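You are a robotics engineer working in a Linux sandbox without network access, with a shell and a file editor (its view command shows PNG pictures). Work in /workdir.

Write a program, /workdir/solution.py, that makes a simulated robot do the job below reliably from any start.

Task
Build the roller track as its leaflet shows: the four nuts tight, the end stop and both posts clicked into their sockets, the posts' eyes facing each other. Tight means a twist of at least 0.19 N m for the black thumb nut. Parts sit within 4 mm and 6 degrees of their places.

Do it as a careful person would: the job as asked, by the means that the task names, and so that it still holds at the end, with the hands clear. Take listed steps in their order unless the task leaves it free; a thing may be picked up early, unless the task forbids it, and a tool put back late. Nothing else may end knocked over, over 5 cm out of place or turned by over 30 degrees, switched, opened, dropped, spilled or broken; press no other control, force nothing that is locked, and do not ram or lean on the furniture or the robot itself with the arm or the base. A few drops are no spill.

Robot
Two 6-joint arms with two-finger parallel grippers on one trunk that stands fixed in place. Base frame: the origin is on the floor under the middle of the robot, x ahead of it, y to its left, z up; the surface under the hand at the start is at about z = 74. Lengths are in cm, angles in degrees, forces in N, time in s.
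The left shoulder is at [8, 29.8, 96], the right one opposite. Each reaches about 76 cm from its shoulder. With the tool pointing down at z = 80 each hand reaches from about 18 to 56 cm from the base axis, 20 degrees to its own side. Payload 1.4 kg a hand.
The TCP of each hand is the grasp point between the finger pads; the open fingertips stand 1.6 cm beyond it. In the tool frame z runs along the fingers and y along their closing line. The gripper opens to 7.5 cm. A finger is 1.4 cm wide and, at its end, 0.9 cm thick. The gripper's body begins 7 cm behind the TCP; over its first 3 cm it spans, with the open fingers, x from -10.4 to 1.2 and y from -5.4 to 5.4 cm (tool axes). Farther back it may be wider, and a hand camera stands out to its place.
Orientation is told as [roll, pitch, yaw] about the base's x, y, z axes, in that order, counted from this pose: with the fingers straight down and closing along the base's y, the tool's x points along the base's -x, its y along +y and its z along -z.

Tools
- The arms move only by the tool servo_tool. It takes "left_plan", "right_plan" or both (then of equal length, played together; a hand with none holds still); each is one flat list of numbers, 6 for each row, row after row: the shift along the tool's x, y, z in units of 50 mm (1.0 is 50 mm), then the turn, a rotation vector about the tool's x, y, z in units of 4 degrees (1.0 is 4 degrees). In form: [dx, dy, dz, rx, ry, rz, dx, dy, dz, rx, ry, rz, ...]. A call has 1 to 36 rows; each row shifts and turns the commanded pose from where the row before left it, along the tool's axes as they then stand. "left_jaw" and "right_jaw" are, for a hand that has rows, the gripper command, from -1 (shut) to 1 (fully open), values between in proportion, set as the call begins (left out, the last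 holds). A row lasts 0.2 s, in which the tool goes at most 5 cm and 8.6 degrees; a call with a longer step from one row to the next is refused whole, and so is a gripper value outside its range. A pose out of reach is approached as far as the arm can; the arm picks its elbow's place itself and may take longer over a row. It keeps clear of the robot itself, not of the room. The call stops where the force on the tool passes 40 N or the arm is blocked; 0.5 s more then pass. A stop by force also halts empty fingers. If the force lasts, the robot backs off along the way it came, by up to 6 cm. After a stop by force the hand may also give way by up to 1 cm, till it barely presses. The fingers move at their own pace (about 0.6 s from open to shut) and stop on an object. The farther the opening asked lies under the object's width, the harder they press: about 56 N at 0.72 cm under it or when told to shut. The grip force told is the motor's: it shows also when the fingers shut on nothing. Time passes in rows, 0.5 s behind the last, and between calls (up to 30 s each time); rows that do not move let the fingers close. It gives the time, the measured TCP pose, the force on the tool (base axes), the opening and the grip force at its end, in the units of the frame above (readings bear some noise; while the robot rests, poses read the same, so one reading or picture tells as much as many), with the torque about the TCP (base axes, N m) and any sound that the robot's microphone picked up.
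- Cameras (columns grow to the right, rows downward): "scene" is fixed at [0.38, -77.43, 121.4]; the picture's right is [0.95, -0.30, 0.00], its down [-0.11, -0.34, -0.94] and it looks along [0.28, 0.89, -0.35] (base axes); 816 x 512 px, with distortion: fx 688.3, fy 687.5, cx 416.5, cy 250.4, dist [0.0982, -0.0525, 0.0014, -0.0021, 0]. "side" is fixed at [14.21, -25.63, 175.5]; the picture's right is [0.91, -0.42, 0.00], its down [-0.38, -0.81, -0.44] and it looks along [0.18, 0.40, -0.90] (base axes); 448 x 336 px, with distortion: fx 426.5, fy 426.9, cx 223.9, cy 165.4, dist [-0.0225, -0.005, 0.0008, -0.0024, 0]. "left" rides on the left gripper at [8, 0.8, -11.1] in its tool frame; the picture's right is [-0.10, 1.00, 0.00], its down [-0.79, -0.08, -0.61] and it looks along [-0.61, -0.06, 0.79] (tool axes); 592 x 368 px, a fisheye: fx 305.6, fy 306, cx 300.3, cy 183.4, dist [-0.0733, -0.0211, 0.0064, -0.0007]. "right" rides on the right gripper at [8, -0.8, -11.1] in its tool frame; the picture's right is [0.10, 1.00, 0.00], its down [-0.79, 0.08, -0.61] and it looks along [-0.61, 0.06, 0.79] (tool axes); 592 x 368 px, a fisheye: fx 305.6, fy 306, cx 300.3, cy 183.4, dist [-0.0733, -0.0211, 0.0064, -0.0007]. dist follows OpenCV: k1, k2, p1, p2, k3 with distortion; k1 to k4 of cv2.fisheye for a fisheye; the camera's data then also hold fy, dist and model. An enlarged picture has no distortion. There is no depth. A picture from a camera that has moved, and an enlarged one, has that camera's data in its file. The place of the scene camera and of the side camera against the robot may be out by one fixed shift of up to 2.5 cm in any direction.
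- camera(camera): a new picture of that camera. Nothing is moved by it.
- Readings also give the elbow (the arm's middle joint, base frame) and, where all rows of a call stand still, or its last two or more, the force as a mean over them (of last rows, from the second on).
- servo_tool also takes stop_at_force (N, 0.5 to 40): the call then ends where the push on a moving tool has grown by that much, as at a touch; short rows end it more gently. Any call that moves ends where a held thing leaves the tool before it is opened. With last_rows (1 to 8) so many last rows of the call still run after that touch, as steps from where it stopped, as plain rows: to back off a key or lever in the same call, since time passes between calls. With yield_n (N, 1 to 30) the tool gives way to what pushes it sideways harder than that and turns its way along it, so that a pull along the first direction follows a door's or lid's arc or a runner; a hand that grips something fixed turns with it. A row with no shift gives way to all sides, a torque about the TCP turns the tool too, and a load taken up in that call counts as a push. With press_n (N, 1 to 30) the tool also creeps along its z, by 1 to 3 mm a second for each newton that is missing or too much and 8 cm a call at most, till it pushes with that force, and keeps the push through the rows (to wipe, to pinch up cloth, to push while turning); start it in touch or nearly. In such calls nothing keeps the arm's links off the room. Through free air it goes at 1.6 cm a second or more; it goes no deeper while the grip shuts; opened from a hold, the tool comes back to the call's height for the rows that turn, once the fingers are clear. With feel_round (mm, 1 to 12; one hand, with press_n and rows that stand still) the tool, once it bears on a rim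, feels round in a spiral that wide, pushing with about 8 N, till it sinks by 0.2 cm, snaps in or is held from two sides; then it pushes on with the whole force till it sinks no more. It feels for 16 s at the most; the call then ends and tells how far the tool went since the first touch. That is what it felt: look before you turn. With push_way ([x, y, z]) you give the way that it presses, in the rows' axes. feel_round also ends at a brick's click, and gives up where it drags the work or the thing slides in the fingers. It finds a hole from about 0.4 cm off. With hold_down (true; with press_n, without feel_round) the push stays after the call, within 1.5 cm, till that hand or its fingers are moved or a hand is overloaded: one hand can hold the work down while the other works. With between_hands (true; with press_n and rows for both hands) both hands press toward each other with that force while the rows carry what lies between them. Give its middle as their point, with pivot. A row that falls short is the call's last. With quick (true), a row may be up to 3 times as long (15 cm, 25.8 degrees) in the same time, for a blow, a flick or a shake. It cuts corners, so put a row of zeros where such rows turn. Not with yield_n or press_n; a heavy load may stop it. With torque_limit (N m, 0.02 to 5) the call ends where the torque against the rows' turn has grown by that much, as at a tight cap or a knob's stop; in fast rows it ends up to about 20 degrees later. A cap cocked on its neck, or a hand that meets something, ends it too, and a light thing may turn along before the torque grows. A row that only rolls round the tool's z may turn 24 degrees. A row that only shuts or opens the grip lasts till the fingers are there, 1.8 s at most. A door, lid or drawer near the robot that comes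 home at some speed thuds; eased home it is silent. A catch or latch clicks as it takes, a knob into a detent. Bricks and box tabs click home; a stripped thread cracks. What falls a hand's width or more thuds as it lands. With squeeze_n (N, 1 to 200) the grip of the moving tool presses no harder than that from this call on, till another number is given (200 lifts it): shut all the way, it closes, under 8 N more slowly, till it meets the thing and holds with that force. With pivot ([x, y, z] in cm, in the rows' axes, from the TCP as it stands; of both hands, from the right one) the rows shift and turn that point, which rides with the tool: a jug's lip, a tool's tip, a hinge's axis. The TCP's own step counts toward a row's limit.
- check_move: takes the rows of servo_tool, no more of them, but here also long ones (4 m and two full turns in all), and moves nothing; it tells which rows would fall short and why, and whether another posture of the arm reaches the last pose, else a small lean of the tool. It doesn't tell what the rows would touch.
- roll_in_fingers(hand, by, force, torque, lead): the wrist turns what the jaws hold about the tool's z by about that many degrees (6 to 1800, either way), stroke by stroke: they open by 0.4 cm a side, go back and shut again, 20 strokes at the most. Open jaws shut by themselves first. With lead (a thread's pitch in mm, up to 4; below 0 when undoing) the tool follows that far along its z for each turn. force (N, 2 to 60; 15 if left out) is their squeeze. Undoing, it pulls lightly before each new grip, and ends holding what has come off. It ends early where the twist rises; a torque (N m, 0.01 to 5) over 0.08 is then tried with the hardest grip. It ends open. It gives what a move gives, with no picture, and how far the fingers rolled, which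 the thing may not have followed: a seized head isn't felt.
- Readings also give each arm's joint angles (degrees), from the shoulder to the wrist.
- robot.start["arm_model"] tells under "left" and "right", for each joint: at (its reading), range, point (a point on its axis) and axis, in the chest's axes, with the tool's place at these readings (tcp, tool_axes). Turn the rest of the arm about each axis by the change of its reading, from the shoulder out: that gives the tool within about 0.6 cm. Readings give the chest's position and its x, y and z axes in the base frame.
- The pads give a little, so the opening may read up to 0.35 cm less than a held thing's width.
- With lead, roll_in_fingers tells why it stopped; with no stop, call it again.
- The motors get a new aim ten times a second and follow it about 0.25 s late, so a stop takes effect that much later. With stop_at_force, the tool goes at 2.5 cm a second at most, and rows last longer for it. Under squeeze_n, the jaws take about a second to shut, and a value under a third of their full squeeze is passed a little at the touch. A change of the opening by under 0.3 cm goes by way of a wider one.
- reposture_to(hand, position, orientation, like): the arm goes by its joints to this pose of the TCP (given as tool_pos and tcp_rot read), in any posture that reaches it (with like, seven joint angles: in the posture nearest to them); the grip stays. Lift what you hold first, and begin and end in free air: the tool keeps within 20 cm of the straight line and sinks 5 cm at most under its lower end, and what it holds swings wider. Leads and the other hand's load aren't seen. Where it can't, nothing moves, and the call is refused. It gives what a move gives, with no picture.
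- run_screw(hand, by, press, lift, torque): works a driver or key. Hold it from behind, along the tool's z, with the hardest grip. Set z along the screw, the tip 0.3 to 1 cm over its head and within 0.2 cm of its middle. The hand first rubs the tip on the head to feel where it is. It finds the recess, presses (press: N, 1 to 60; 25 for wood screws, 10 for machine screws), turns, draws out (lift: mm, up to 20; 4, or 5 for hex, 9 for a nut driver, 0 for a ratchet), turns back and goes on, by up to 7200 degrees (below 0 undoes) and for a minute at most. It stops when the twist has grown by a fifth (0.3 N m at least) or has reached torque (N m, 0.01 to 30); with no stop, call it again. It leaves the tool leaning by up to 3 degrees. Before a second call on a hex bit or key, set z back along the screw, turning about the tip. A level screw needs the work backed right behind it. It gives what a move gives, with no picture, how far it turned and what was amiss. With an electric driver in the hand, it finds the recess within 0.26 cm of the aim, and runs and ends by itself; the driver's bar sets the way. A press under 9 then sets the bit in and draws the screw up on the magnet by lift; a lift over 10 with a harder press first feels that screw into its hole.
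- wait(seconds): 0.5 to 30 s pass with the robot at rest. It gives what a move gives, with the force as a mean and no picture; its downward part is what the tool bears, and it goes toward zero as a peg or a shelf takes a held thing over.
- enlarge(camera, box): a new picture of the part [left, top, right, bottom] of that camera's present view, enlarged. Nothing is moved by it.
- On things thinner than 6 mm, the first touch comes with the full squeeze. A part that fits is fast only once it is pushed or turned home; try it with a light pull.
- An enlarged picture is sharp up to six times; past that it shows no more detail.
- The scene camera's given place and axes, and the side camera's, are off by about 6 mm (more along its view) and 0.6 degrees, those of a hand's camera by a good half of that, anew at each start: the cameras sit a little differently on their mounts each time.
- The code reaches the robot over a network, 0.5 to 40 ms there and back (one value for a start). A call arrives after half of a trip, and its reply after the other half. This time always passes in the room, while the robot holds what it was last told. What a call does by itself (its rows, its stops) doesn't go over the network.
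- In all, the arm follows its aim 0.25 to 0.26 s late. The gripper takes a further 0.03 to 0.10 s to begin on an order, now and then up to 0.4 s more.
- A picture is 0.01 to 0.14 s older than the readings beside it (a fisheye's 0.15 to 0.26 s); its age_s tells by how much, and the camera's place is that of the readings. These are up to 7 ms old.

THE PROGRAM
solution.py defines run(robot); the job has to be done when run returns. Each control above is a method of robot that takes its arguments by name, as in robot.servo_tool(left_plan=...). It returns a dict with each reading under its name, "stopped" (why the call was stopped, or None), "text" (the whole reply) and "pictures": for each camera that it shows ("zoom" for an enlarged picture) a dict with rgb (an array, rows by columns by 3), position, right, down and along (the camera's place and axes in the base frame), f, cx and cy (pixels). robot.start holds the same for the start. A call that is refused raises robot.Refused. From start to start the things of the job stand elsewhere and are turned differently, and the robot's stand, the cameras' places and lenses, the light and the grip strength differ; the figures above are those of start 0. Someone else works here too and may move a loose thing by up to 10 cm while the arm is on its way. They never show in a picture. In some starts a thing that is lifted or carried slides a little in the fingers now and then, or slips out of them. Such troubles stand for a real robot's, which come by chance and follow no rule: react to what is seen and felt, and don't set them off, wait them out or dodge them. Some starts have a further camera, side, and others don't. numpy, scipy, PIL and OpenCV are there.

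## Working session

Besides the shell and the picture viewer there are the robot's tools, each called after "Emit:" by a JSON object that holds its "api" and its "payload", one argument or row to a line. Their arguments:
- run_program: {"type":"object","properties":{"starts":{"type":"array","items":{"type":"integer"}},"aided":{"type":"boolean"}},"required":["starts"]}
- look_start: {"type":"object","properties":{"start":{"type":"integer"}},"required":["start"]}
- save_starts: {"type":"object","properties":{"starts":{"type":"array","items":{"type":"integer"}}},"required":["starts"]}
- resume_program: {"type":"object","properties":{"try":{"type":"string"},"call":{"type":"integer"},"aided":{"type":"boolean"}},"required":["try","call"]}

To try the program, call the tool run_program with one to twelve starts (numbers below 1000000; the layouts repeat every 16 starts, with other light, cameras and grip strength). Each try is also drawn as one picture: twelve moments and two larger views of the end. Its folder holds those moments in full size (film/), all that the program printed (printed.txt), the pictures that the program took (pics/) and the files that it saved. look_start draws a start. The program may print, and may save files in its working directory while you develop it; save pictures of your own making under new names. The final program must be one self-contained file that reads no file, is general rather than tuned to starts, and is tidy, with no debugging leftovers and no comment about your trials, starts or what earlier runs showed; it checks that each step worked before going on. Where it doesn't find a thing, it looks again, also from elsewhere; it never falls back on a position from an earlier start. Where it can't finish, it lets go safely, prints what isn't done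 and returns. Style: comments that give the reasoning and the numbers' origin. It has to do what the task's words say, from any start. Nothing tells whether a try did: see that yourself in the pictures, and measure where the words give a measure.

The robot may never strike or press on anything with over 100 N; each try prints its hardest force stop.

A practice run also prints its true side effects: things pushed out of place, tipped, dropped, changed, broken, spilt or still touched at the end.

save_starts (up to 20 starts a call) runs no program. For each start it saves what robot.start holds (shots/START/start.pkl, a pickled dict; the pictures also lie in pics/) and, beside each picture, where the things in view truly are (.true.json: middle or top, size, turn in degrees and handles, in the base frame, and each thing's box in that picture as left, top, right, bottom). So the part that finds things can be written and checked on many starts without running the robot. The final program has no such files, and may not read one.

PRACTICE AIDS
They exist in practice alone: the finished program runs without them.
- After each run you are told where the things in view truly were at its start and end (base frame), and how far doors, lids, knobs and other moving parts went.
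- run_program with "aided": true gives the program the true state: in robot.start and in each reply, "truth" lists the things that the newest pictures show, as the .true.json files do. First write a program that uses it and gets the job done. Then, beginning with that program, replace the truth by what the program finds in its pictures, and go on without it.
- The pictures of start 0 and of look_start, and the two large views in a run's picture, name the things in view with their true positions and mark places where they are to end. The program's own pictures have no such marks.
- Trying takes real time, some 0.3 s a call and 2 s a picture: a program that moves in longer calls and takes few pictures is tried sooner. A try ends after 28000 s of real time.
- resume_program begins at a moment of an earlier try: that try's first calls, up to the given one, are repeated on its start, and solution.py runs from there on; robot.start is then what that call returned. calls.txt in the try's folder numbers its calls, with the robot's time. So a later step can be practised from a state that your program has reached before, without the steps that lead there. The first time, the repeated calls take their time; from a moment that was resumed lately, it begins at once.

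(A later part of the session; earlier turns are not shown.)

```bash
cd /workdir; cat src/40_arm.py
```

```text
# --------------------------------------------------------------------------------------------------------------- arms
# Link lengths and ranges are those of robot.start["arm_model"], with all joints counted from the upright upper arm
# and the hanging hand: swing, shoulder, elbow, wrist pitch, wrist roll, hand turn. The elbow is kept 9 degrees short of
# its stop, because a nearly straight arm falls centimetres short of where it is read to be.

LOWEST, HIGHEST = np.array([-148, -88, -57, -178, -88, -118]), np.array([148, 118, 85, -2, 88, 118])
UPPER_ARM, FOREARM, WRIST = 26.4, (24.5, 0, 6), 7.4
DOWN = Ry(180)
HAND = shift(-4.4, 0, -16.63) @ DOWN
# How far a joint's aim must lead before friction lets it go: some three quarters of what slow to-and-fro moves show,
# since too much lead makes corrections overshoot.
SLACK = np.array([0.03, 0.15, 0.06, 0.35, 0.35, 0.42])
STIFFNESS = np.array([250, 250, 200, 15, 9, 8])  # N m for each radian that a joint trails its aim
LASH = np.array([0.13, 0.04, 0.02, 0.04, 0.07, 0.05])  # how far pictures show each link to trail its motor's reading


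def hand_pose(x, y, z, yaw=0.0, pitch=0.0):
    """Fingers down, the camera behind them as seen along yaw; a negative pitch leans the fingertips forward."""
    return shift(x, y, z) @ Rz(yaw) @ Ry(pitch) @ DOWN


def picture_pose(picture):
    u, _, v = np.linalg.svd(np.c_[picture["right"], picture["down"], picture["along"]])
    M = shift(*picture["position"])
    M[:3, :3] = u @ v
    return M


def chain(q):
    """The tool's pose from the foot of the arm."""
    return (Rz(q[0]) @ shift(2) @ Ry(q[1]) @ shift(z=UPPER_ARM) @ Ry(q[2]) @ shift(*FOREARM)
            @ Ry(q[3]) @ shift(z=-WRIST) @ Rx(q[4]) @ Rz(q[5]) @ HAND)


def joints(M):
    """The inverse of chain, elbow up. Beyond reach the elbow comes out past its stop."""
    E = M @ inv(HAND)
    p = E[:3, 3]
    swing = np.degrees(np.arctan2(p[1], p[0]))
    R = Rz(-swing) @ E
    pitch = np.arctan2(R[0, 2], R[2, 2])
    roll, spin = np.arcsin(np.clip(-R[1, 2], -1, 1)), np.arctan2(R[1, 0], R[1, 1])
    out, up = np.hypot(p[0], p[1]) - 2 + WRIST * np.sin(pitch), p[2] + WRIST * np.cos(pitch)
    a, b = UPPER_ARM, norm(FOREARM)
    cosine = (out ** 2 + up ** 2 - a * a - b * b) / (2 * a * b)
    bend = np.arccos(max(cosine, -1)) if cosine < 1 else 1 - cosine
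    shoulder = np.arctan2(out, up) - np.arctan2(b * np.sin(bend), a + b * np.cos(bend))
    elbow = bend - np.arctan2(FOREARM[0], FOREARM[2])
    return np.r_[swing, np.degrees([shoulder, elbow, pitch - shoulder - elbow, roll, spin])]


class Arm:
    """One arm in true coordinates: offsets turn the motors' readings into the joints' real angles.

    told is the tool's pose as it is read, counted from the told place of the arm's foot; base is the foot's true place.
    """

    def __init__(self, robot, side):
        self.robot, self.side = robot, side
        self.told_base = np.array(robot.start["chest position"]) + (6, 30 if side == "left" else -30, 0)
        self.base, self.offsets, self.errors = self.told_base, np.zeros(6), np.zeros(9)
        picture = robot.start["pictures"].get(side) or robot.camera(camera=side)["pictures"][side]
        self.lens = {key: picture[key] for key in ("f", "fy", "cx", "cy", "dist")}
        self.frame = picture["rgb"].shape[1::-1]
        self.read, self.lash, self.white, self.heard = None, np.zeros(6), None, ""
        self.note(robot.start)
        self.restart()
        self.first = self.q
        self.told_mount = inv(shift(*self.told_base) @ self.told) @ picture_pose(picture)
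        self.mount = self.told_mount
        self.held, self.span, self.fix = None, 0.0, np.eye(4)

    def correct(self, errors):
        """Takes six joint offsets and a small shift. In its first posture the tool's place is read about right."""
        self.goal = self.goal + errors[:6] - self.offsets
        self.errors, self.offsets = errors, errors[:6]
        self.base = self.told_base + (chain(self.first) - chain(self.first + self.offsets))[:3, 3] + errors[6:]

    def forward(self, q):
        return shift(*self.base) @ chain(q)

    def inverse(self, M):
        return joints(shift(*-self.base) @ M)

    def margin(self, M):
        """Degrees to the nearest joint stop, of the readings or of an elbow that reaches M from the told foot."""
        read = self.inverse(M) - self.offsets
        least = np.minimum(read - LOWEST, HIGHEST - read).min()
        return least if least < 0 or read[2] > 0 else min(least, joints(shift(*-self.told_base) @ M)[2] - LOWEST[2])

    def note(self, reply):
        self.told = shift(*(reply[self.side + "_tool_pos"] - self.told_base))
        self.told[:3, :3] = Rotation.from_euler("xyz", reply[self.side + "_tcp_rot"], degrees=True).as_matrix()
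        self.told = self.told @ DOWN
        before, self.read = self.read, joints(self.told)
        if before is not None:
            self.lash = np.clip(self.lash + before - self.read, -LASH, LASH)
        self.width, self.force = reply[self.side + "_width"], np.array(reply[self.side + "_ft_force"])
        self.torque = np.array(reply[self.side + "_torque"])
        self.reply, self.heard = reply, self.heard + str(reply.get("heard", ""))

    @property
    def q(self):
        return self.read + self.lash + self.offsets

    @property
    def pose(self):
        return self.forward(self.q)

    def restart(self):
        """After a stop the robot takes up its aim from where the arm stands."""
        self.aim, self.goal, self.slack = self.told, self.q, -self.lash
        self.bias = self.miss = np.zeros(6)

    def rebase(self):
        """Takes the aim anew from the readings after a move through free air, when each joint trails by its slack.

        Rows are steps from the robot's aim, so a degree of error in it grows to half a cm within 30 cm.
        """
        self.goal = self.q
        self.bias = self.miss = np.zeros(6)
        self.aim = chain(self.goal - self.offsets + self.slack)

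    def play(self, path, rest=3, width=None, **options):
        """Runs through joint angles, one row each, and tells whether it got to the end."""
        rows = []
        for q in path:
            self.slack = np.clip(self.slack + 6 * (q - self.goal), -SLACK - LASH, SLACK + LASH)
            self.goal = q
            aim = chain(q - self.offsets + self.slack + self.bias)
            x = twist(inv(self.aim) @ aim)
            parts = int(max(norm(x[:3]) / 4.8, norm(x[3:]) / 8.3)) + 1  # a row takes 5 cm and 8.6 degrees at most
            for M in [self.aim @ step(x * (i + 1) / parts) for i in range(parts)]:
                rows.append(twist(inv(self.aim) @ M) / (5, 5, 5, 4, 4, 4))
                self.aim = M
        rows += [np.zeros(6)] * rest
        if width is not None and not self.held:
            options[self.side + "_jaw"] = float(np.clip(width / 3.75 - 1, -1, 1))
        for i in range(0, len(rows), 36):
            self.note(self.robot.servo_tool(**{self.side + "_plan": np.ravel(rows[i:i + 36]).tolist()}, **options))
            if self.reply["stopped"] or "as far as the arm can" in self.reply["text"]:
                self.restart()
            if self.held and ("left the tool" in self.reply["text"] or self.width < self.span - 0.45):
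                raise Astray(self.held, "slipped out of the fingers")
            if self.reply["stopped"] or "as far as the arm can" in self.reply["text"]:
                return False
        return True

    def line(self, A, B, pace=1.0):
        """Joint angles along a straight line, in steps of pace cm or three times as many degrees."""
        x = twist(inv(A) @ B)
        n = int(max(norm(x[:3]), norm(x[3:]) / 3) / pace) + 1
        return [self.inverse(A @ step(x * (i + 1) / n)) for i in range(n)]

    def slide(self, M, pace=1.0, **options):
        if self.margin(M) < -12:
            raise Trouble("a move is out of reach")
        return self.play(self.line(self.forward(self.goal), M, pace), **options)

    def jaws(self, width, rest=4, **options):
        self.play([], rest, width, **options)

    def bodies(self, M, width):
        return gripper(M, width, SOLID_FINGERS) + [(CAMERA, M)]

    def raised(self, q, floor):
        """The posture near q in which hand and load are above floor(points); at long reach it draws in and leans."""
        for _ in range(12):
            M = self.forward(q)
            P = [apply(W, solid.corners) for solid, W in self.bodies(M, 6)]
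            P = np.vstack(P + ([apply(M @ self.held.local, self.held.solid.bounds)] if self.held else []))
            lack = np.max(floor(P) - P[:, 2])
            if lack < 0.05:
                break
            M = shift(z=min(lack, 3)) @ M
            inward = shift(*apply(Rz(q[0]), (-0.3, 0, 0)))
            for _ in range(20):
                if self.inverse(M)[2] > min(q[2], LOWEST[2] + 10):
                    break
                M = inward @ M
            q = self.inverse(M)
            q[3] = min(q[3], HIGHEST[3] + self.offsets[3] - 3)
        return q

    def travel(self, M, floor, rest=4, **options):
        """Goes up, across above floor, and down to M."""
        start, end = self.goal, self.inverse(M)
        if self.margin(M) < -12:
            raise Trouble("a place is out of reach")
        a, b = self.raised(start, floor), self.raised(end, floor)
        way = [start] + self.line(self.forward(start), self.forward(a), 2)
        way += [self.raised(a + (b - a) * t, floor) for t in np.linspace(0, 1, 13)[1:]]
        way = np.array(way + self.line(self.forward(b), M, 2))
        moves = np.array([twist(inv(self.forward(p)) @ self.forward(q)) for p, q in zip(way, way[1:])])
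        rows = np.r_[0, np.cumsum(np.maximum(norm(moves[:, :3]) / 3.5, norm(moves[:, 3:]) / 7.5) + 1e-6)]
        n = int(rows[-1]) + 3  # easing in and out takes a row at each end
        speed = np.minimum(np.minimum(np.arange(n) + 1, n - np.arange(n)), 3)
        at = np.cumsum(speed) / speed.sum() * rows[-1]
        self.bias = np.zeros(6)
        if not self.play(np.array([np.interp(at, rows, joint) for joint in way.T]).T, rest, **options):
            raise Trouble("the arm was stopped on its way: %s" % (self.reply["stopped"] or "out of reach"))
        LOG("   miss", self.goal - self.q)
        self.rebase()

    def back_off(self, distance=4.0):
        """Draws the hand back along its fingers."""
        self.slide(self.pose @ shift(z=-distance), 1.5)
        self.rebase()

    def jacobian(self, q, point):
        """How far a point of the tool frame goes for each degree of each joint, one row for a joint."""
        return np.array([apply(self.forward(q + 0.1 * e), point) - apply(self.forward(q), point) for e in np.eye(6)]) / 0.1

    def bear(self, M, point, forces):
        """Stays at M while a point of the tool frame bears on something with these forces, one row each.

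        Aiming lower would not do: the wrist is so soft that it would tilt, and push sideways by up to half as much.
        """
        q = self.inverse(M)
        lead = np.degrees(np.degrees(np.array(forces) @ self.jacobian(q, point).T / 100) / STIFFNESS)
        return self.play(q + lead)

    def nudge(self, M, point, sharp, above=0.0, **options):
        """One step from where the arm is read to be, to bring a point of the tool frame above its place under M.

        Friction makes small moves of the wrist uncertain. So wrist joints that are within sharp degrees are aimed at
        the middle of the band in which it holds them, and the stiff first three joints make up for them.
        """
        now, q, place = self.q, self.inverse(M), apply(M, point) + (0, 0, above)
        q[3:] = np.where(abs(q - now)[3:] < sharp, now[3:], q[3:])
        for _ in range(2):
            J = self.jacobian(q, point)[:3]
            q[:3] += np.linalg.solve(J @ J.T + 1e-4 * np.eye(3), J @ (place - apply(self.forward(q), point)))
        miss = self.goal - now
        crept = (self.slack == 0) & (abs(miss) > 0.12)  # so its aim has wandered to the edge of the band
        gain = np.where(miss * self.miss < 0, 0.5, 1)  # a joint that has overshot would swing to and fro
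        self.bias = np.clip(self.bias + gain * (miss + crept * np.sign(miss) * SLACK), -1.5, 1.5)
        self.goal, self.slack, self.miss = now, np.zeros(6), miss
        return self.play([q], **options)

    def settle(self, M, point, within, sharp, above=0.0, tries=4):
        for _ in range(tries):
            off = apply(self.pose, point) - apply(M, point) - (0, 0, above)
            if norm(off) < within and abs(self.inverse(M) - self.q)[3:].max() < 1.5 * sharp:
                break
            self.nudge(M, point, sharp, above)

    def zoom(self, u, v, half):
        """An undistorted picture of the square about the direction (u, v, 1) of the hand camera."""
        lens = self.lens
        ends = np.array([[[u - half, v], [u + half, v]]], float)
        K = np.array([[lens["f"], 0, lens["cx"]], [0, lens["fy"], lens["cy"]], [0, 0, 1]], float)
        x, y = cv2.fisheye.distortPoints(ends, K, np.array(lens["dist"][:4], float))[0].T
        middle = np.clip(y.mean(), 6, self.frame[1] - 6)  # a flat box is filled out to a square, even past the frame
        frame = [max(x[0], 0), middle - 5, min(x[1], self.frame[0]), middle + 5]
        return View(self, self.robot.enlarge(camera=self.side, box=[int(round(b)) for b in frame])["pictures"]["zoom"])

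    def look(self, points, spare=1.0):
        """A picture of these points, and of spare cm round them."""
        P = apply(inv(self.pose @ self.mount), points)
        depth = np.maximum(P[:, 2:], 4)
        low, high = ((P[:, :2] - spare) / depth).min(0), ((P[:, :2] + spare) / depth).max(0)
        low, high = np.clip(low, (-1, -1.4), (0.6, 0)), np.clip(high, (-0.6, -1), (1, 0.35))  # the palm hides v > 0.35
        middle = np.maximum((low + high) / 2, (-1, -0.64))
        return self.zoom(*middle, np.clip(np.r_[middle - low, high - middle].max(), 0.14, 0.85))
```

```bash
cd /workdir; cat src/50_survey.py
```

```text
# -------------------------------------------------------------------------------------------------------- calibration

LANDMARKS = ("bed", "full tray", "full rack")
LOOSE = {"rail": 2, "stop": 1, "sender": 1, "nut": 4, "reflector": 1}
POSTS = ("reflector", "sender")
STANDING = ("stop",) + POSTS


def sight(kind, view, guess=None):
    """Where a big thing stands before the camera: (kind, view, pose in the camera's frame, covariance), or None."""
    guesses = [guess] if guess is not None else candidates(kind, [view], lambda P: P[:, 0] < 72, 2, spread=0.5)
    fits = [Fit([Thing(kind, M)], [view], (2, 2, 2, 4, 4, 4), (1.5, 1, 0.6, 0.3, 0.15, 0.08)) for M in guesses]
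    fit = max(fits, key=lambda f: f.score, default=None)
    if fit is None or fit.score < 0.58 or fit.count < 200:
        return None
    # Besides the fit's own error, play and flex put the hand some 0.08 cm and 0.15 degrees off in each posture.
    tool = inv(fit.pose) @ view.tool
    J = np.array([twist(tool @ step(e) @ inv(tool)) for e in np.diag(np.repeat([0.08, 0.15], 3))]).T
    return kind, view, inv(view.pose) @ fit.pose, 4 * np.linalg.inv(fit.information + 1e-3 * np.eye(6)) + J @ J.T


def calibrate(arms, sightings):
    """Sets each arm's joint offsets so that the landmarks stand level and still. Returns their poses."""
    kinds = sorted({kind for kind, _, _, _ in sightings})
    roots = [np.linalg.cholesky(np.linalg.inv(cover)).T for _, _, _, cover in sightings]
    begun = {kind: view.pose @ N for kind, view, N, _ in sightings}
    doubt = np.array([0.3, 0.6, 0.9, 4, 1.5, 3.5, 0.15, 0.15, 0.2])  # the wrist has most of the error that the task tells of

    def unpack(x):
        arms[0].correct(x[:9].copy())
        arms[1].correct(x[9:18].copy())
        return {kind: shift(a, b, TABLE) @ Rz(c) for kind, (a, b, c) in zip(kinds, x[18:].reshape(-1, 3))}

    def errors(x):
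        places = unpack(x)
        out = [x[:18] / np.tile(doubt, 2)]
        for (kind, view, N, _), root in zip(sightings, roots):
            D = inv(view.pose @ N) @ places[kind]
            out.append(root @ twist(D @ Rz(180) if D[0, 0] < 0 and LOOKS[kind][0] == 180 else D))
        return np.concatenate(out)

    x = np.concatenate([arm.errors for arm in arms] + [[*begun[kind][:2, 3], heading(begun[kind])] for kind in kinds])
    result = least_squares(errors, least_squares(errors, x, max_nfev=4).x, loss="cauchy", f_scale=3, max_nfev=8)
    places = unpack(result.x)
    LOG("calib", *[a.errors for a in arms], "res", norm(result.fun[18:].reshape(-1, 6)).round(1))
    return places


# -------------------------------------------------------------------------------------------------------------- scene

class Scene:
    """The two arms and what is known of the table."""

    def __init__(self, robot):
        self.arms = [Arm(robot, side) for side in ("left", "right")]
        self.things, self.views, self.sightings, self.places = [], [], [], {}
        self.bed = self.leaflet = self.area = None
        self.stand = Thing("stand", np.eye(4))
        self.lost = []  # things to be looked for anew
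        self.missed = []  # the tool's poses in grasps that failed
        self.stuck = []  # parts that cannot be moved aside

    def others(self, *left_out):
        return [thing for thing in self.things if thing not in left_out]

    def floor(self, P):
        """The height to travel at: 3 cm over the posts, the tallest parts, and as far from the leaflet and the panel."""
        height = np.where(P[:, 0] < 19, 15.5, 12.4)  # the stand's slab ends at x = 16.4, 13.5 cm over the table
        for thing in self.things:
            if thing.kind in ("leaflet", "panel"):
                x, y, _ = apply(inv(thing.pose), P).T
                over = np.minimum((x + 5.5) * np.sqrt(3), 30) * (abs(y - 13.7) < 25)
                height = np.maximum(height, over if thing.kind == "leaflet" else 16 * (x > -19) * (y > -1))
        return TABLE + height

    def park(self, arm):
        """Draws an arm in to its own side, out of the other's way, and turns its camera on the bed."""
        side = np.sign(arm.base[1])
        q = np.array([30 * side, -2, 8, -14, 0, 0.0])
        if self.bed:
            def astray(wrist):  # the bed should show above the fingertips, with the wrist bent no more than that needs
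                way = unit(apply(inv(arm.forward(np.r_[q[:3], wrist]) @ arm.mount), self.bed.middle + (0, 0, 3)))
                return np.r_[way - (0, -0.3, 0.95), (wrist - q[3:]) / (200, 200, 600)]
            q[3:] = least_squares(astray, (-15, 0, -60 * side), bounds=((-50, -50, -105), (-12, 50, 105))).x
        if abs(q - arm.q).max() > 8:
            arm.travel(arm.forward(q), self.floor, width=0.5)

    def go(self, arm, M, **options):
        self.park(self.arms[arm is self.arms[0]])
        arm.travel(M, self.floor, **options)

    def overlook(self, arm, place, yaw=0.0, height=22.0):
        """Takes the camera as nearly over a place as the arm allows, seen along yaw from the arm's foot."""
        swing = np.degrees(np.arctan2(*(place - arm.base)[1::-1]))
        for back in range(40):
            M = shift(place[0], place[1], TABLE + height) @ Rz(swing) @ shift(-back) @ Ry(-min(back, 16)) @ Rz(yaw)
            M = M @ shift(3) @ DOWN
            if arm.margin(M) > 8:
                return self.go(arm, M, width=7.5)
        raise Trouble("no arm's posture looks at a place")

    def note_landmarks(self, view):
        self.views.append(view)
        for kind in LANDMARKS:
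            guess = self.places.get(kind)
            if guess is None or shown(view, SOLIDS[kind], guess) > 0.4:
                seen = guess is not None and sight(kind, view, guess) or sight(kind, view)
                self.sightings += [seen] if seen else []
        if self.sightings and self.sightings[-1][1] is view:
            self.places = calibrate(self.arms, self.sightings)

    def check_camera(self, arm):
        """Finds how the camera sits, from the fingers; if the background hides their edges it waits for another."""
        if arm.mount is arm.told_mount:
            views = []
            for width in (1.0, 6.0):
                arm.jaws(width)
                views.append(arm.zoom(0, 0.05, 0.4))
            mount = find_mount(arm, views)
            arm.mount = arm.mount if mount is None else mount

    def survey(self):
        """Each hand looks over its half of the table, and from two sides at a landmark to tell its joints apart."""
        for arm in self.arms:
            side = np.sign(arm.base[1])
            for x, y, pitch in ((37, 10, -5), (45, 12, -18), (49, 34, -18), (37, 34, -5)):
                self.go(arm, hand_pose(x, y * side, 98, 0, pitch), width=7.5)
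                view = arm.zoom(0, -0.52, 0.85)
                self.check_camera(arm)
                self.note_landmarks(view)
            arm.white = np.median([view.white for view in self.views[-4:]], 0)
            if self.places:
                near = min(self.places.values(), key=lambda M: norm(M[:3, 3] - arm.base - (25, 0, 0)))[:3, 3]
                for yaw in (-75, 75):
                    self.overlook(arm, near, yaw)
                    self.note_landmarks(arm.look(near + box(pair(12), pair(12), (0, 4)), 0))
        for arm, y in itertools.product(self.arms, (22, 0, 48)):
            if len(self.places) < len(LANDMARKS):
                self.overlook(arm, np.array([45, y * np.sign(arm.base[1]), TABLE]))
                self.note_landmarks(arm.zoom(0, -0.52, 0.85))
        if len(self.places) < len(LANDMARKS):
            raise Trouble("not found: " + ", ".join(kind for kind in LANDMARKS if kind not in self.places))
        self.bed, tray, rack = (Thing(kind.split()[-1], self.places[kind]) for kind in LANDMARKS)
        self.things = [self.bed, tray, rack, self.stand] + [Thing("plate", M, rack) for M in IN_RACK]
        self.things += [Thing("roller", M, tray) for M in IN_TRAY]
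        fits = [Fit([Thing("leaflet", M)], self.views, (1, 1, 0.3, 0.3, 2, 3), (1.5, 1, 0.5, 0.25), self.things)
                for M in candidates("leaflet", self.views, lambda P: P[:, 0] > 45, 3, Rz(-40), 0.4)]
        best = max(fits, key=lambda fit: fit.score, default=None)
        if best and best.score > 0.35:
            self.leaflet = Thing("leaflet", level(best.pose))
            self.things.append(self.leaflet)
        LOG("leaflet", [round(f.score, 2) for f in fits])
        for kind, count in LOOSE.items():
            self.things += self.gather(kind, count)
        self.mark_off(self.unexplained())
        self.views, self.sightings = [], []

    def vacant(self, P, others, gap=0.5):
        """Which places on the table are before the leaflet and clear of the other things."""
        free = np.full(len(P), True)
        if self.leaflet:
            x, y, _ = apply(inv(self.leaflet.pose), P).T
            free = (x < -2) & (x > -55) & (abs(y - 13.7) < 45)  # the bench is 50 cm deep there, the kit's share 70 wide
        for thing in others:
            sides = ConvexHull(apply(thing.pose, thing.solid.corners)[:, :2]).equations
            free &= (P[:, :2] @ sides[:, :2].T + sides[:, 2]).max(1) > gap
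        return free

    def gather(self, kind, count, likely=(), fallen=False):
        """Finds the things of a kind; likely are poses to try first. A doubtful one is looked at from close by.

        While some are missing it looks from more places, and is a little less choosy each time.
        """
        more = [(x, y, yaw) for yaw in (0, 60) for x, y in itertools.product((52, 30), (-8, 18, -30, 42))]
        found, rejected, least = [], [], least_score(kind) + 0.02
        while True:
            known, guesses = self.things + found, list(likely)
            for rest in RESTS[kind] if fallen else RESTS[kind][:1]:
                guesses += candidates(kind, self.views, lambda P: self.vacant(P, known + [t for _, t in rejected]),
                                      count + 5, rest, 0.15)
                for lift in (1, 2) if fallen and kind in PAINT else ():  # on top of something
                    guesses += candidates(kind, self.views, lambda P: self.vacant(P, [t for t in known if t.kind == kind]),
                                          2, shift(z=lift) @ rest, 0.15)
            ranked = sorted((vouch(kind, self.views, M, known) for M in guesses), key=lambda scored: -scored[0])
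            LOG(kind, [(round(float(s), 2), M[:3, 3].round(1)) for s, M in ranked[:count + 2]])
            for score, M in ranked:
                thing = Thing(kind, M)
                if len(found) < count and score > least / 2 and self.apart(thing, found):
                    if score < least or kind in POSTS:
                        score, thing.local = self.look_closer(kind, M)
                    if score < least:
                        rejected.append((score, thing))
                    else:
                        found.append(thing)
            for score, thing in sorted(rejected, key=lambda scored: -scored[0]):
                if len(found) < count and score >= least and self.apart(thing, found):
                    found.append(thing)
            if len(found) == count:
                for post in found if kind in POSTS else ():
                    post.local = eye_forward(post, self.views, self.things)
                return found
            if not more:
                raise Missing("not found: " + kind)
            least = max(0.92 * least, 0.7 * least_score(kind))
            for x, y, yaw in (more.pop(0), more.pop(0)):
                self.views.append(self.close_view(np.array([[x, y, TABLE]]), yaw, 15))

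    def apart(self, thing, found):
        """Whether a thing is not one that is known already."""
        same = [t for t in self.things + found if t.kind == thing.kind and abs(t.middle[2] - thing.middle[2]) < 3]
        return self.vacant(thing.middle[None], same)[0]

    def look_closer(self, kind, guess):
        """Scores a candidate afresh in a close view, in which it may lie a centimetre from where it was expected."""
        thing = Thing(kind, guess)
        self.views.append(self.close_view(thing.bounds))
        rest = shift(*-thing.middle[:2], -TABLE) @ guess
        poses = [guess] + candidates(kind, self.views[-1:], lambda P: norm((P - thing.middle)[:, :2]) < 2.5, 1, rest)
        turns = (0, 90, 180, 270) if kind in POSTS else (0,)
        found = [vouch(kind, self.views[-1:], M @ Rz(a), self.things) for M in poses for a in turns]
        LOG("  close", np.array([s for s, _ in found]))
        return max(found, key=first)

    def lie_of(self, nut):
        """The pose of a nut that may have fallen on its rim or its top, or lean on something.

        Its collar shows only from close by, and faintly; the rest that explains most edges there is taken.
        """
        views, found = [self.close_view(nut.bounds, yaw, 1.5) for yaw in (0, 70)], []
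        for rest in RESTS["nut"]:
            guesses = [candidates("nut", [view], lambda P: norm((P - nut.middle)[:, :2]) < 2, 1, rest) for view in views]
            for lean, trust in ((0.2, 1), (8, 0.9)):
                fits = [best_fit([Thing("nut", M)], [view], (0.4, 0.4, 0.05 + lean / 40, lean, lean, 0.01 + tilt(rest) / 6),
                                 spread(0, 1, 0.3), self.things, reach=0.4) for view, some in zip(views, guesses) for M in some]
                if fits:
                    found.append((trust * sum(fit.count * (fit.score - 0.15) for fit in fits), max(fits, key=lambda f: f.score).pose))
        LOG("lie", [(round(s), round(tilt(M)), M[2, 2] > 0) for s, M in found])
        return max(found, key=first)[1] if found else nut.pose

    def close_view(self, points, yaw=0.0, spare=3.0):
        arm = min(self.arms, key=lambda a: norm(points.mean(0) - a.base))
        self.overlook(arm, points.mean(0), yaw, 17)
        return arm.look(points, spare)

    def unexplained(self):
        """Points over the table that no view shows against bare table, and that no known thing explains."""
        P = box(np.arange(14, 80, 0.5), np.arange(-48, 56, 0.5), [TABLE + 1.5])
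        for view in self.views:
            at, seen = lookup(view, apply(inv(view.pose), P))
            P = P[~seen | (view.colour("pale")[at] < 128)]
        return P[self.vacant(P, self.things, 1.0)]

    def mark_off(self, points):
        """Notes the kit's share of the bench, which is all that is known to be firm and free, and what is beside it.

        The neighbours' leaflets stand in line with the kit's own. Their coloured boxes show among the points; the
        grey panel does not, but it keeps 8 cm behind the tape that the kit's left end nearly touches.
        """
        frame = self.leaflet.pose if self.leaflet else shift(75, 0, TABLE)
        P = np.vstack([apply(inv(frame), thing.bounds) for thing in self.things if thing.kind not in ("stand", "leaflet")])
        (front, right, _), (back, left, _) = P.min(0), P.max(0)
        self.area = Thing("area", frame, solid=Solid([box((front + 1.5, back + 1.5), (right - 1.5, left + 1.5), (0, 1))]))
        self.things += [Thing("panel", frame @ shift(y=left + 6)), Thing("leaflet", frame @ shift(2, right - 40))]
        corner, mask = np.array([front + 4, right - 15]), np.zeros((100, 180), np.uint8)
        cells = np.round((apply(inv(frame), points)[:, :2] - corner) / 0.5).astype(int)
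        mask[tuple(cells[((cells >= 0) & (cells < mask.shape)).all(1)].T)] = 1
        for operation in (cv2.MORPH_CLOSE, cv2.MORPH_OPEN):  # closes the gaps of lettering, then drops specks and lines
            mask = cv2.morphologyEx(mask, operation, np.ones((5, 5), np.uint8))
        for y, x, wide, long, _ in cv2.connectedComponentsWithStats(mask)[2][1:] * 0.5:
            solid = Solid([box((x - 0.5, x + long), (y - 0.5, y + wide), (0, 2.5)) + (*corner, 0)])
            if not right < solid.middle[1] < left:
                self.things.append(Thing("box", frame, solid=solid))
```

```bash
cd /workdir; cat src/60_plan.py
```

```text
# ----------------------------------------------------------------------------------------------------------- planning

class Part:
    """How a kind of part is handled.

    widths gives, for each turn of the fingers' closing line from its y, how wide it is there. The TCP goes at height
    and at one of the offsets along the fingers' breadth. They may come askew by one of rolls and swivels, for the part
    to right itself as they shut. It fits its seat in each of turns. At clear above the seat it is a centimetre over all
    that is built; it meets the seat at entry above it, and finds its way in when it is no more than play aside.
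    """

    def __init__(self, widths, height, turns, clear, entry, play, offsets=(), rolls=(), swivels=()):
        self.widths, self.height, self.turns = widths, height, turns
        self.clear, self.entry, self.play = clear, entry, play
        self.offsets, self.rolls, self.swivels = ([0] + [a * s for a in sizes for s in SIGNS]
                                                  for sizes in (offsets, rolls, swivels))


PARTS = {  # in the leaflet's order
    "plate": Part({0: 0.6}, 3.9, (0, 180), 7.8, 4.6, 0.2, (1.8, 5.4), (5, 10, 15)),
    "roller": Part({90: 2.0}, 0.7, (0, 180), 3.9, 2.05, 0.2, (1, 1.8), (5, 10, 15, 20)),
    "rail": Part({0: 1.6}, 1.8, (0, 180), 3.6, 2.2, 0.12, (3, 6, 9.5), (4, 8, 12)),
    "nut": Part(dict.fromkeys(range(0, 180, 20), 2.4), 1.95, range(0, 360, 20), 2.6, 1.0, 0.18, (), (6, 12, 17)),
    "stop": Part({90: 0.96, 0: 4.4}, 7.3, (0, 180), 8.2, 0.8, 0.13, (), (5, 10), (15, 30, 45)),
    "reflector": Part({0: 1.94, 90: 1.94}, 7.9, (0,), 7.0, 0.8, 0.13, (), (5,), (15, 30)),
}
PARTS["sender"] = PARTS["reflector"]
SEATS = {
    "plate": [shift(0, GAUGE * s, BED_TOP) for s in SIGNS],
    "roller": [shift(PITCH * i, 0, 4.4) for i in range(-2, 3)],
    "rail": [shift(0, GAUGE * s, PILLAR_TOP) for s in SIGNS],
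    "nut": [shift(STUD_X * sx, GAUGE * sy, RAIL_TOP) for sx in SIGNS for sy in SIGNS],
    "stop": [shift(STUD_X, 0, BED_TOP)],
    "reflector": [shift(0, SOCKET_Y, BED_TOP) @ Rz(180)],
    "sender": [shift(0, -SOCKET_Y, BED_TOP)],
}
FLAT = ("rail", "nut")  # these are gripped with the fingertips nearly on the table


def clearance(bodies, things, least):
    """The narrowest gap between any of the (solid, pose) bodies and any of the things, up to least."""
    corners = np.array([apply(M, solid.bounds) for solid, M in bodies]).reshape(-1, 8, 3)
    for thing in things:
        back, (low, high) = inv(thing.pose), thing.solid.bounds[[0, -1]]
        C = apply(back, corners)
        for k in np.flatnonzero(((C.max(1) > low - least) & (C.min(1) < high + least)).all(1)):
            solid, N = bodies[k][0], back @ bodies[k][1]
            for a, P in ((thing.solid, apply(N, solid.points)), (solid, apply(inv(N), thing.solid.points))):
                P = P[((P > a.bounds[0] - least) & (P < a.bounds[-1] + least)).all(1)]
                least = min(least, a.gap(P).min()) if len(P) else least
            if least < 0:
                return least
    return least


class Grasp:
    """pick is the tool's pose on the part as the fingers come, hold its pose once they have righted the part.

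    Costs here and below are rough ranks of risk; a plan under 2 is an easy one.
    """

    def __init__(self, kind, yaw, offset, pitch, roll, swivel, last):
        part, flat = PARTS[kind], kind in FLAT
        self.width, lean = part.widths[yaw % 180], np.abs(np.sin(np.radians([pitch, roll])))
        # A leaning fingertip must be higher by what its corner dips. A post's head reaches out toward its eye.
        at = shift(y=0.2 * (kind in POSTS)) @ Rz(yaw) @ shift(offset, 0, part.height + flat * (0.6 * lean[0] - TIP))
        hand = Ry(pitch) @ shift(z=TIP * flat) @ DOWN
        slot = shift(z=(0.7 - part.height) * (kind == "plate"))  # a plate can only tilt about the rack's slot
        self.pick = shift(z=flat * lean[1] * (self.width / 2 + 0.6)) @ at @ Rz(swivel) @ slot @ Rx(roll) @ inv(slot) @ hand
        self.hold, self.roll, self.swivel = at @ hand, roll, swivel
        self.key = offset, pitch, 0 if last and kind == "nut" else yaw  # alike for grasps that end in the same poses
        self.opening = self.width + (0.7 if kind == "roller" else 1.4 if flat else 2) + abs(swivel) / 20
        self.opening += abs(roll) / 12 * (kind == "plate")
        self.cost = (roll / {"roller": 25}.get(kind, 7)) ** 2 + (swivel / 25) ** 2
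        self.cost += abs(pitch) / 50 + abs(offset) / 30 + (self.width > 3)
        if last:  # a leaning or off-centre hold makes a part harder to aim
            self.cost += (pitch / 30) ** 2 + (offset / 6) ** 2


def hover(M):
    """The pose back along the fingers from which a part is first looked at, with the fingertips over all parts."""
    return M @ shift(z=min(M[2, 3] - TABLE - 12.5, -5) / -M[2, 2])


@functools.lru_cache(None)
def grasps(kind, last):
    """All grasps, cheapest first; last tells that the part goes into its seat with them."""
    part, pitches = PARTS[kind], (0, -6, -12, -18, -26, -34, -42, 6, 12, 18, 24, 30) + (-50, -58) * (kind in STANDING)
    ways = [(yaw + half, offset, pitch, roll, swivel) for (yaw, width), half, offset, pitch, roll, swivel in itertools.product(
        part.widths.items(), (0, 180), part.offsets, pitches, part.rolls, part.swivels) if width < 3 or not (roll or swivel)]
    return sorted((Grasp(kind, *way, last) for way in ways), key=lambda grasp: grasp.cost)


class Tipper:
    """A grasp on a fallen part, whose pads cross the part's axis at height and end beyond cm past it.

    The part is set down at put, pitched by lie, and comes to rest at rest; both have its middle over the origin.
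    """
    roll = swivel = 0

    def __init__(self, kind, yaw, pitch, lie, height, beyond, width):
        at = shift(y=0.2 * (kind in POSTS and height > 6)) @ Rz(yaw) @ shift(z=height)
        self.pick = self.hold = at @ Ry(pitch) @ shift(z=TIP - beyond) @ DOWN
        self.width, self.opening = width, width + 1.4
        self.put, self.rest = (resting(kind, Ry(a)) for a in (lie, 90 * round(lie / 90) if kind == "nut" else lie))


def ways(kind, lies, *grips):
    """Tippers for each {pitch: lie} and (height, beyond, width), in all the turns that a part's shape makes alike."""
    yaws = range(0, 360, {"nut": 20, "stop": 180}.get(kind, 90))
    return [[Tipper(kind, yaw, pitch, lie, *grip) for yaw in yaws] for pitch, lie in lies.items() for grip in grips]


# For each way that a part can fall: the ways to tip it a quarter turn back, and those that only take it to a roomier spot.
# Near the table the hand can lean 46 degrees toward its camera and 36 toward its palm. A nut tips by itself from its top
# onto its rim beyond 65 degrees, and onto its collar within 37 of upright; its lies leave 12 degrees to spare.
STAND_UP = dict.fromkeys((-54, -62, 48, 58), 0)
FALLS = {
    "nut": [(ways("nut", {-70: 24, -54: 12, 44: -24}, (0.9, 0.5, 2.4)), ways("nut", {-90: 90, 90: -90}, (0.9, 0.5, 2.4))),
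            (ways("nut", {134: -103, -144: 102}, (0.5, 0.5, 2.4)), ways("nut", dict.fromkeys((180, 160, -160), 180), (0.5, 0.5, 2.4)))],
    "stop": [(ways("stop", STAND_UP, (6, 0.15, 4.4), (3.8, 0.4, 4.4)),
              ways("stop", {-96: 96, -120: 96, 96: -96, 72: -96}, (5.5, 0.3, 4.4), (2.2, 0.6, 4.4)))],
} | {kind: [(ways(kind, STAND_UP, (7.3, 0.55, 1.94)),
             ways(kind, {-91: 91, -115: 91, 91: -91, 67: -91}, (7.3, 0.6, 1.94), (0.6, 0.6, 2.2)))] for kind in POSTS}


class Plan:
    """An arm takes a thing with a grasp to a goal: its seat in the bed's frame or, without one, a spot on the table.

    With no grasp it hooks the thing, the tool at hook in the thing's frame, and drags it there. bodies is the room
    that all this takes.
    """

    def __init__(self, cost, thing, arm, grasp, goal, bodies=(), hook=None):
        self.cost, self.thing, self.arm, self.grasp, self.goal = cost, thing, arm, grasp, goal
        self.bodies, self.hook = list(bodies), hook
        self.seat = self.origin = self.grip = None  # origin is the thing's pose before the lift, grip that in the tool
        self.rim = -np.inf  # the tool's height when a nut lies on the tip of its stud


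CLEARING = 3.5  # the cost of first moving a small part out of the way


def tightness(bodies, things):
    """A cost for the gap to things of one sort, by its share of a comfortable one. Loose things are less well known."""
    need, extra = (0.8, 0) if things[0].holder or things[0].kind not in LOOSE else (1.5, things[0].kind in STANDING)
    share = (clearance(bodies, things, need + extra) - extra) / need
    return 4 * (1 - share) ** 2 if share > 0.12 else np.inf


def approach(arm, M, width, depth):
    """The hand's bodies on the last depth cm of its way to M."""
    return [body for back in (0, 2, 5, 8) if back <= depth for body in arm.bodies(M @ shift(z=-back), width)]


class Planner(Scene):
    def strain(self, arm, *poses):
        """A cost for coming near a joint's stop, where there is little room to correct."""
        margin = np.inf
        for M in poses:
            margin = min(margin, arm.margin(M))
            if margin < 2:
                return np.inf
        return max(14 - margin, 0) / 10

    def crowding(self, bodies, thing):
        """A cost for the nearness of the table and of the other things to these bodies."""
        # The fingers may touch the table, whose height is known to some 0.4 cm.
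        if any(apply(M, solid.corners)[:, 2].min() < TABLE + (1 if solid in (PALM, CAMERA) else -0.4) for solid, M in bodies):
            return np.inf
        others = self.others(thing)
        loose = [t for t in others if not t.holder and t.kind in LOOSE]
        firm = [Thing("teeth", t.pose) if (t.kind, thing.kind) == ("tray", "rail") else t for t in others if t not in loose]
        cost = tightness(bodies, firm)  # a rail may lie on the tray's floor
        share = clearance([(GUARD, M) for solid, M in bodies if solid is PALM], [self.stand], 1.4) / 1.4
        cost += 8 * (1 - share) ** 2 if share > 0.12 else np.inf
        for t in loose if cost < np.inf else ():
            cost += min(tightness(bodies, [t]), np.inf if t.kind == "rail" or t in self.stuck else CLEARING)
        return cost

    def reaching(self, arm, thing, grasp):
        M = thing.pose @ grasp.pick
        return approach(arm, M, grasp.opening, 8) + [(thing.solid, M @ inv(grasp.hold))] * bool(grasp.swivel)

    def room(self, arm, thing, grasp):
        """A cost for what is in the way of a grasp or hides the thing just before it, and for its having failed."""
        M = thing.pose @ grasp.pick
        if thing.kind == "plate" and thing.holder:
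            # Tilted away from the rack's middle, a plate wedges in its slot and takes the rack along.
            if (thing.local @ grasp.pick @ inv(grasp.hold))[1, 2] * np.sign(thing.local[1, 3]) > 0.1:
                return np.inf
        cost = self.crowding(self.reaching(arm, thing, grasp), thing)
        if cost < np.inf and not thing.holder:
            P, eye = apply(thing.pose, thing.solid.points[::3]), (M @ shift(z=-2) @ arm.mount)[:3, 3]
            hidden = [other.solid.hides(apply(inv(other.pose), P), apply(inv(other.pose), eye), 0.3)
                      for other in self.others(thing) if norm(other.middle - eye) < 15 + other.solid.radius]
            share = np.any(hidden, 0).mean() if hidden else 0
            cost += 3 * share / (1.4 - share)
        return cost + self.failed(M)

    def failed(self, M):
        return 2 * sum(norm(twist(inv(F) @ M) / (1.5, 1.5, 1.5, 10, 10, 10)) < 1 for F in self.missed)

    def best_goal(self, arm, thing, hold, width, goals, bound):
        """The cost and the tool's pose of the best (cost, pose) goal, cheapest first, for a part that is held so."""
        part, ranked, best = PARTS[thing.kind], [], (np.inf, None)
        for cost, goal in goals:
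            if cost >= bound or len(ranked) >= 25:
                break
            cost += self.strain(arm, goal @ hold, shift(z=part.clear) @ goal @ hold)
            ranked += [(cost, goal @ hold)] if cost < bound else []
        for cost, M in sorted(ranked, key=first):
            if cost < min(best[0], bound):
                best = min(best, (cost + self.crowding(approach(arm, M, width + 0.7, 2), thing), M), key=first)
        return best

    def cheapest(self, thing, goals, last, bound=25.0):
        """The cheapest plan under a bound that takes a thing to one of the goals, or only lifts it; None if none does."""
        best, known, pose, least = None, {}, thing.pose, goals[0] if goals else (0, None)
        for grasp, arm in itertools.product(grasps(thing.kind, last), self.arms):
            if grasp.cost + least[0] >= bound:
                break
            key = arm.side, grasp.key
            cost = grasp.cost + known.get(key, least)[0]
            if cost < bound:
                own = grasp.cost + self.strain(arm, pose @ grasp.pick, hover(pose @ grasp.pick))
                if goals and own + least[0] < bound and key not in known:
                    known[key] = self.best_goal(arm, thing, grasp.hold, grasp.width, goals, bound)
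                cost = own + known.get(key, least)[0]
            if cost < bound:
                cost += self.room(arm, thing, grasp)
            if cost < bound:
                best, bound = Plan(cost, thing, arm, grasp, known[key][1] @ inv(grasp.hold) if goals else None), cost - 0.3
        if best and goals:
            best.bodies = self.reaching(best.arm, thing, best.grasp)
            best.bodies += approach(best.arm, best.goal @ best.grasp.hold, best.grasp.width + 0.7, 2)
        return best

    def seatings(self, kind, seat):
        """The poses in which a part fills its seat, with their costs."""
        rolls = (0, -8, 8, -16, 16) if kind == "roller" else (0,)
        return [(abs(roll) / 40, self.bed.pose @ seat @ Rz(a) @ Ry(roll)) for roll in rolls for a in PARTS[kind].turns]

    def free_spots(self, thing, rest, shunned=()):
        """Frames on the table in which a thing can rest clear of some bodies, with a cost for narrowness, cheapest first."""
        corner, cell, found = np.array([20.0, -36.0]), 0.5, []
        cells = box(*(np.arange(a, a + 80, cell) for a in corner), [TABLE])
        free = self.vacant(cells, self.others(thing), 0) & ~self.vacant(cells, [self.area], 0)
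        for solid, M in shunned:
            if apply(M, solid.corners)[:, 2].min() < TABLE + thing.solid.bounds[-1, 2] + 2.5:
                free &= self.vacant(cells, [Thing("body", M, solid=solid)], 1)
        gaps = cv2.distanceTransform(np.pad(free.reshape(160, 160)[1:-1, 1:-1], 1).astype(np.uint8), cv2.DIST_L2, 5) * cell
        cells = cells.reshape(160, 160, 3)[:96:3, ::3].reshape(-1, 3)
        for angle in range(0, 360, 360 if thing.kind == "nut" else 15):
            P = (cells[:, None, :2] + apply(Rz(angle) @ rest, thing.solid.points)[:, :2] - corner) / cell
            gap = gaps[tuple(np.moveaxis(np.round(P).astype(int).clip(0, 159), -1, 0))].min(1)
            found += [(max(5 - gap[k], 0) / 2 + norm(cells[k] - thing.middle) / 100, shift(*cells[k]) @ Rz(angle))
                      for k in np.flatnonzero(gap > 1.4)[::3 if thing.kind in STANDING else 1]]
        for tray, x, angle in itertools.product(self.things, (0, -2, 2), (0, 180)):
            if (tray.kind, thing.kind) == ("tray", "rail"):  # its floor is bare by then, and its ends are open
                M = tray.pose @ shift(x, 0, 0.45) @ Rz(angle)
                found.append((abs(x) / 10 + 2 * self.crowding([(thing.solid, M)], thing), M))
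        return [spot for spot in sorted(found, key=first)[:1200] if spot[0] < np.inf]

    def spots(self, thing, seat, shunned=()):
        """The free spots, with the cost of going on from there to the seat added."""
        holds, known, goals = [], {}, self.seatings(thing.kind, seat)
        for grasp, arm in itertools.product(grasps(thing.kind, True), self.arms):
            bound, key = min([cost for cost, _, _ in holds] + [8]) + 0.7, (arm.side, grasp.key)
            if not grasp.roll and not grasp.swivel and grasp.cost < bound:
                known[key] = known.get(key) or self.best_goal(arm, thing, grasp.hold, grasp.width, goals, bound)
                holds.append((grasp.cost + known[key][0], arm, grasp))
        holds, rest = sorted(holds, key=first)[:4], RESTS[thing.kind][0]
        spots = [(cost, M @ rest) for cost, M in self.free_spots(thing, rest, shunned)]
        return sorted(((cost + min([6] + [c + self.strain(arm, hover(M @ grasp.pick), M @ grasp.pick) for c, arm, grasp in holds]), M)
                       for cost, M in spots), key=first)

    def plan(self, things, seat, relays):
        """The best way to fill a seat with one of the things: at once or, if that is hard, by way of a free spot.

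        Each relay so far makes another less welcome. A roller would not lie still on the table, nor a plate stand.
        """
        best, kind = None, things[0].kind
        for thing in things:
            if kind in FALLS and thing.pose[2, 2] < 0.8:
                return self.righting(thing, seat)
        for thing in things:
            if not best or best.cost > 2:
                best = self.cheapest(thing, self.seatings(kind, seat), True, best.cost - 1 if best else 25) or best
        if best:
            best.seat = inv(self.bed.pose) @ best.goal
        for thing in things:
            if not best or best.seat is not None and best.cost > 3 + 2 * relays and kind in LOOSE:
                spots = self.spots(thing, seat)
                best = spots and self.cheapest(thing, spots, False, best.cost - 0.5 - relays if best else 25) or best
        if kind == "rail" and (not best or best.cost > 5):
            best = self.raking(min(things, key=lambda rail: rail.middle[0]), seat, best.cost if best else 30) or best
        return best

    def next_move(self, things, seat, relays):
        """The plan for a seat or, if small parts are in its way, the one that stands the first of them aside."""
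        plan, shunned, seen = self.plan(things, seat, relays), [], []
        while plan:
            seen.append(plan.thing)
            blockers = [t for t in self.others(plan.thing) if not t.holder and t.kind in LOOSE
                        and tightness(plan.bodies, [t]) > CLEARING]
            if not blockers:
                return plan
            thing, shunned = blockers[0], shunned + plan.bodies
            spots = thing not in seen and self.spots(thing, SEATS[thing.kind][0], shunned)
            plan = spots and self.cheapest(thing, spots, False)
            if not plan:
                self.stuck.append(thing)
                return self.next_move(things, seat, relays)
        raise Astray(things[0], "cannot be brought to its seat from where it seems to be")

    def leaning(self, arm, thing, M, width):
        """A cost for the hand's coming to M at a thing."""
        cost = self.strain(arm, M, hover(M))
        return cost + self.crowding(approach(arm, M, width, 8), thing) if cost < np.inf else cost

    def taking(self, thing, pose, puts):
        """The cheapest (cost, arm, grasp, end) that takes a part from a pose, with a level closing line, to one of the puts."""
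        best = np.inf, None, None, None
        for cost, arm, way, end in puts:
            for grasp in way:
                M = pose @ grasp.pick
                if cost + 0.5 < best[0] and abs(M[2, 1]) < 0.2 and M[2, 2] < -0.6:
                    own = self.leaning(arm, thing, M, grasp.opening) + self.failed(M)
                    best = min(best, (cost + own, arm, grasp, end), key=first)
        return best

    def putting(self, thing, some_ways, spots, then=None):
        """For each arm and way the cheapest put, (cost, arm, way, tool's pose), with that of going on to one of then."""
        found, least = [], then[0][0] if then else 0
        for arm, way in itertools.product(self.arms, some_ways):
            best, bound = [], least + 9
            for (cost, spot), angle in itertools.product(spots, range(0, 360, 30 if thing.kind == "nut" else 360)):
                if cost + least >= bound:
                    break
                spot = spot @ Rz(angle)
                M = spot @ way[0].put @ way[0].hold
                cost += self.leaning(arm, thing, M, way[0].opening)
                if then is not None:
                    cost += self.taking(thing, spot @ way[0].rest, then)[0] if cost + least < bound else np.inf
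                if cost < bound:
                    best, bound = [(cost, arm, way, M)], cost - 0.5
            found += best
        return sorted(found, key=first)

    def righting(self, thing, seat):
        """The next plan for a fallen part, or None. It is worked out backward from the part's standing upright."""
        puts, spots = None, self.spots(thing, seat)[::3]
        for tips, shifts in FALLS[thing.kind][:1 + (thing.pose[2, 2] < -0.7)]:
            puts = self.putting(thing, tips, spots, puts)
            spots = self.free_spots(thing, RESTS[thing.kind][1])
        best = self.taking(thing, thing.pose, puts)
        if puts and best[0] > puts[0][0] + 4:
            puts = [(cost + 2, *put) for cost, *put in self.putting(thing, shifts, spots[::7], puts)]
            best = min(best, self.taking(thing, thing.pose, puts), key=first)
        cost, arm, grasp, end = best
        if cost == np.inf:
            return None
        bodies = self.reaching(arm, thing, grasp) + approach(arm, end, grasp.width + 0.7, 2)
        return Plan(cost, thing, arm, grasp, end @ inv(grasp.hold), bodies)

    def hooks(self, rail, places):
        """The tool's poses in a rail's frame that put the shut fingers to one of the places, cheapest first.

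        A place is a cost and a frame on the rail's side, with its y pointing out of it. The fingertips go 0.2 cm over
        the table and 0.6 cm off the side.
        """
        found = []
        for arm, (cost, place), lean, spin in itertools.product(self.arms, places, (10, 18, 26, 34, 42, 48), range(-110, 111, 22)):
            A = rail.pose @ place
            swing = np.degrees(np.arctan2(*(apply(A, (0, 1.5, 0)) - arm.base)[1::-1]))
            M = Rz(swing - heading(A)) @ Ry(-lean) @ Rz(spin) @ DOWN
            P = np.vstack([apply(M, finger.points) for finger in SOLID_FINGERS])
            P = P[P[:, 2] < P[:, 2].min() + 1.1]
            M = A @ shift(-P[:, 0].mean(), 0.6 - P[:, 1].min(), 0.2 - P[:, 2].min()) @ M
            found.append((cost + (lean / 35) ** 2 + self.strain(arm, M, hover(M)), arm, inv(rail.pose) @ M))
        return sorted((hook for hook in found if hook[0] < np.inf), key=first)

    def drags(self, rail):
        """The ways to drag a rail: hooks, and the poses that it goes through, the last one first.

        It bears on its ends, so pulled from behind it turns about the end that is farther from the fingers.
        """
        start, behind = rail.pose, np.sign(rail.pose[0, 1])
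        for end in SIGNS:
            hooks = self.hooks(rail, [(3 / x, shift(end * x, 0.8 * behind) @ Rz(90 - 90 * behind)) for x in (9, 6, 3)])
            for angle in (12, 18, 25, 33, 42):
                yield hooks, [start @ shift(-11.5 * end) @ Rz(-behind * end * a) @ shift(11.5 * end) for a in np.arange(angle, 2, -4.0)]
            hooks = self.hooks(rail, [(2, shift(11.82 * end) @ Rz(-90 * end))])
            for way in (8, 13):
                yield hooks, [start @ shift(-end * way)]

    def raking(self, rail, seat, bound):
        """The cheapest plan under a bound that drags a far rail nearer, counting what it takes to go on from there."""
        best, start = None, rail.pose
        relay = 0.5 + min([cost for cost, _ in self.spots(rail, seat)] + [6])
        for hooks, poses in self.drags(rail):
            swept, goal = [(rail.solid, M) for M in poses], poses[0]
            base = self.crowding(swept, rail) if hooks else np.inf
            if base < bound and base + hooks[0][0] < bound:
                rail.local, spare = goal, min(bound - base - hooks[0][0], 12)
                direct = self.cheapest(rail, self.seatings("rail", seat), True, spare)
                lift = self.cheapest(rail, None, False, (direct.cost if direct else spare) - relay)
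                rail.local = start
                base += lift.cost + relay if lift else direct.cost if direct else 15 + (goal - start)[0, 3] / 2
            for cost, arm, hook in hooks:
                if base + cost >= bound:
                    break
                M, pull = start @ hook, apply(goal, hook[:3, 3]) - apply(start, hook[:3, 3])
                bodies = approach(arm, M, 0, 5) + [b for t in (1, 2, 3) for b in arm.bodies(shift(*pull * t / 3) @ M, 0)]
                cost += base + self.strain(arm, shift(*pull) @ M) + self.crowding(bodies, rail)
                if cost < bound:
                    best, bound = Plan(cost, rail, arm, None, goal, bodies + swept, hook), cost - 0.3
        return best

    def stroke(self, nut, near):
        """The arm and its poses, in the bed's frame, for a long clockwise turn of a nut; the arm near is preferred.

        A hand that leans keeps its wrist nearer to the nut's axis, so it can turn a nut farther away.
        """
        best, at = (0, None, None), shift(*nut.local[:2, 3], RAIL_TOP + 0.2)
        for arm, pitch in itertools.product(self.arms, (0, -6, -12, -18, -24)):
            hold, run = Grasp("nut", 0, 0, pitch, 0, 0, True).hold, []
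            swing = np.degrees(np.arctan2(*(nut.middle - arm.base)[1::-1])) - heading(self.bed.pose)
            for yaw in range(120, -121, -8):
                M = self.bed.pose @ at @ Rz(swing + yaw) @ hold
                free = self.strain(arm, M, M @ shift(z=-3)) < 1 and self.crowding(arm.bodies(M, 3.6), nut) < CLEARING
                run = run + [at @ Rz(swing + yaw) @ hold] if free else []
                best = max(best, (min(len(run), 24) * (1 + pitch / 60) * (1 + (arm is near)), arm, run[-24:]), key=first)
        if best[0] < 3:
            raise Trouble("no arm can turn a nut there")
        return best[1:]
```

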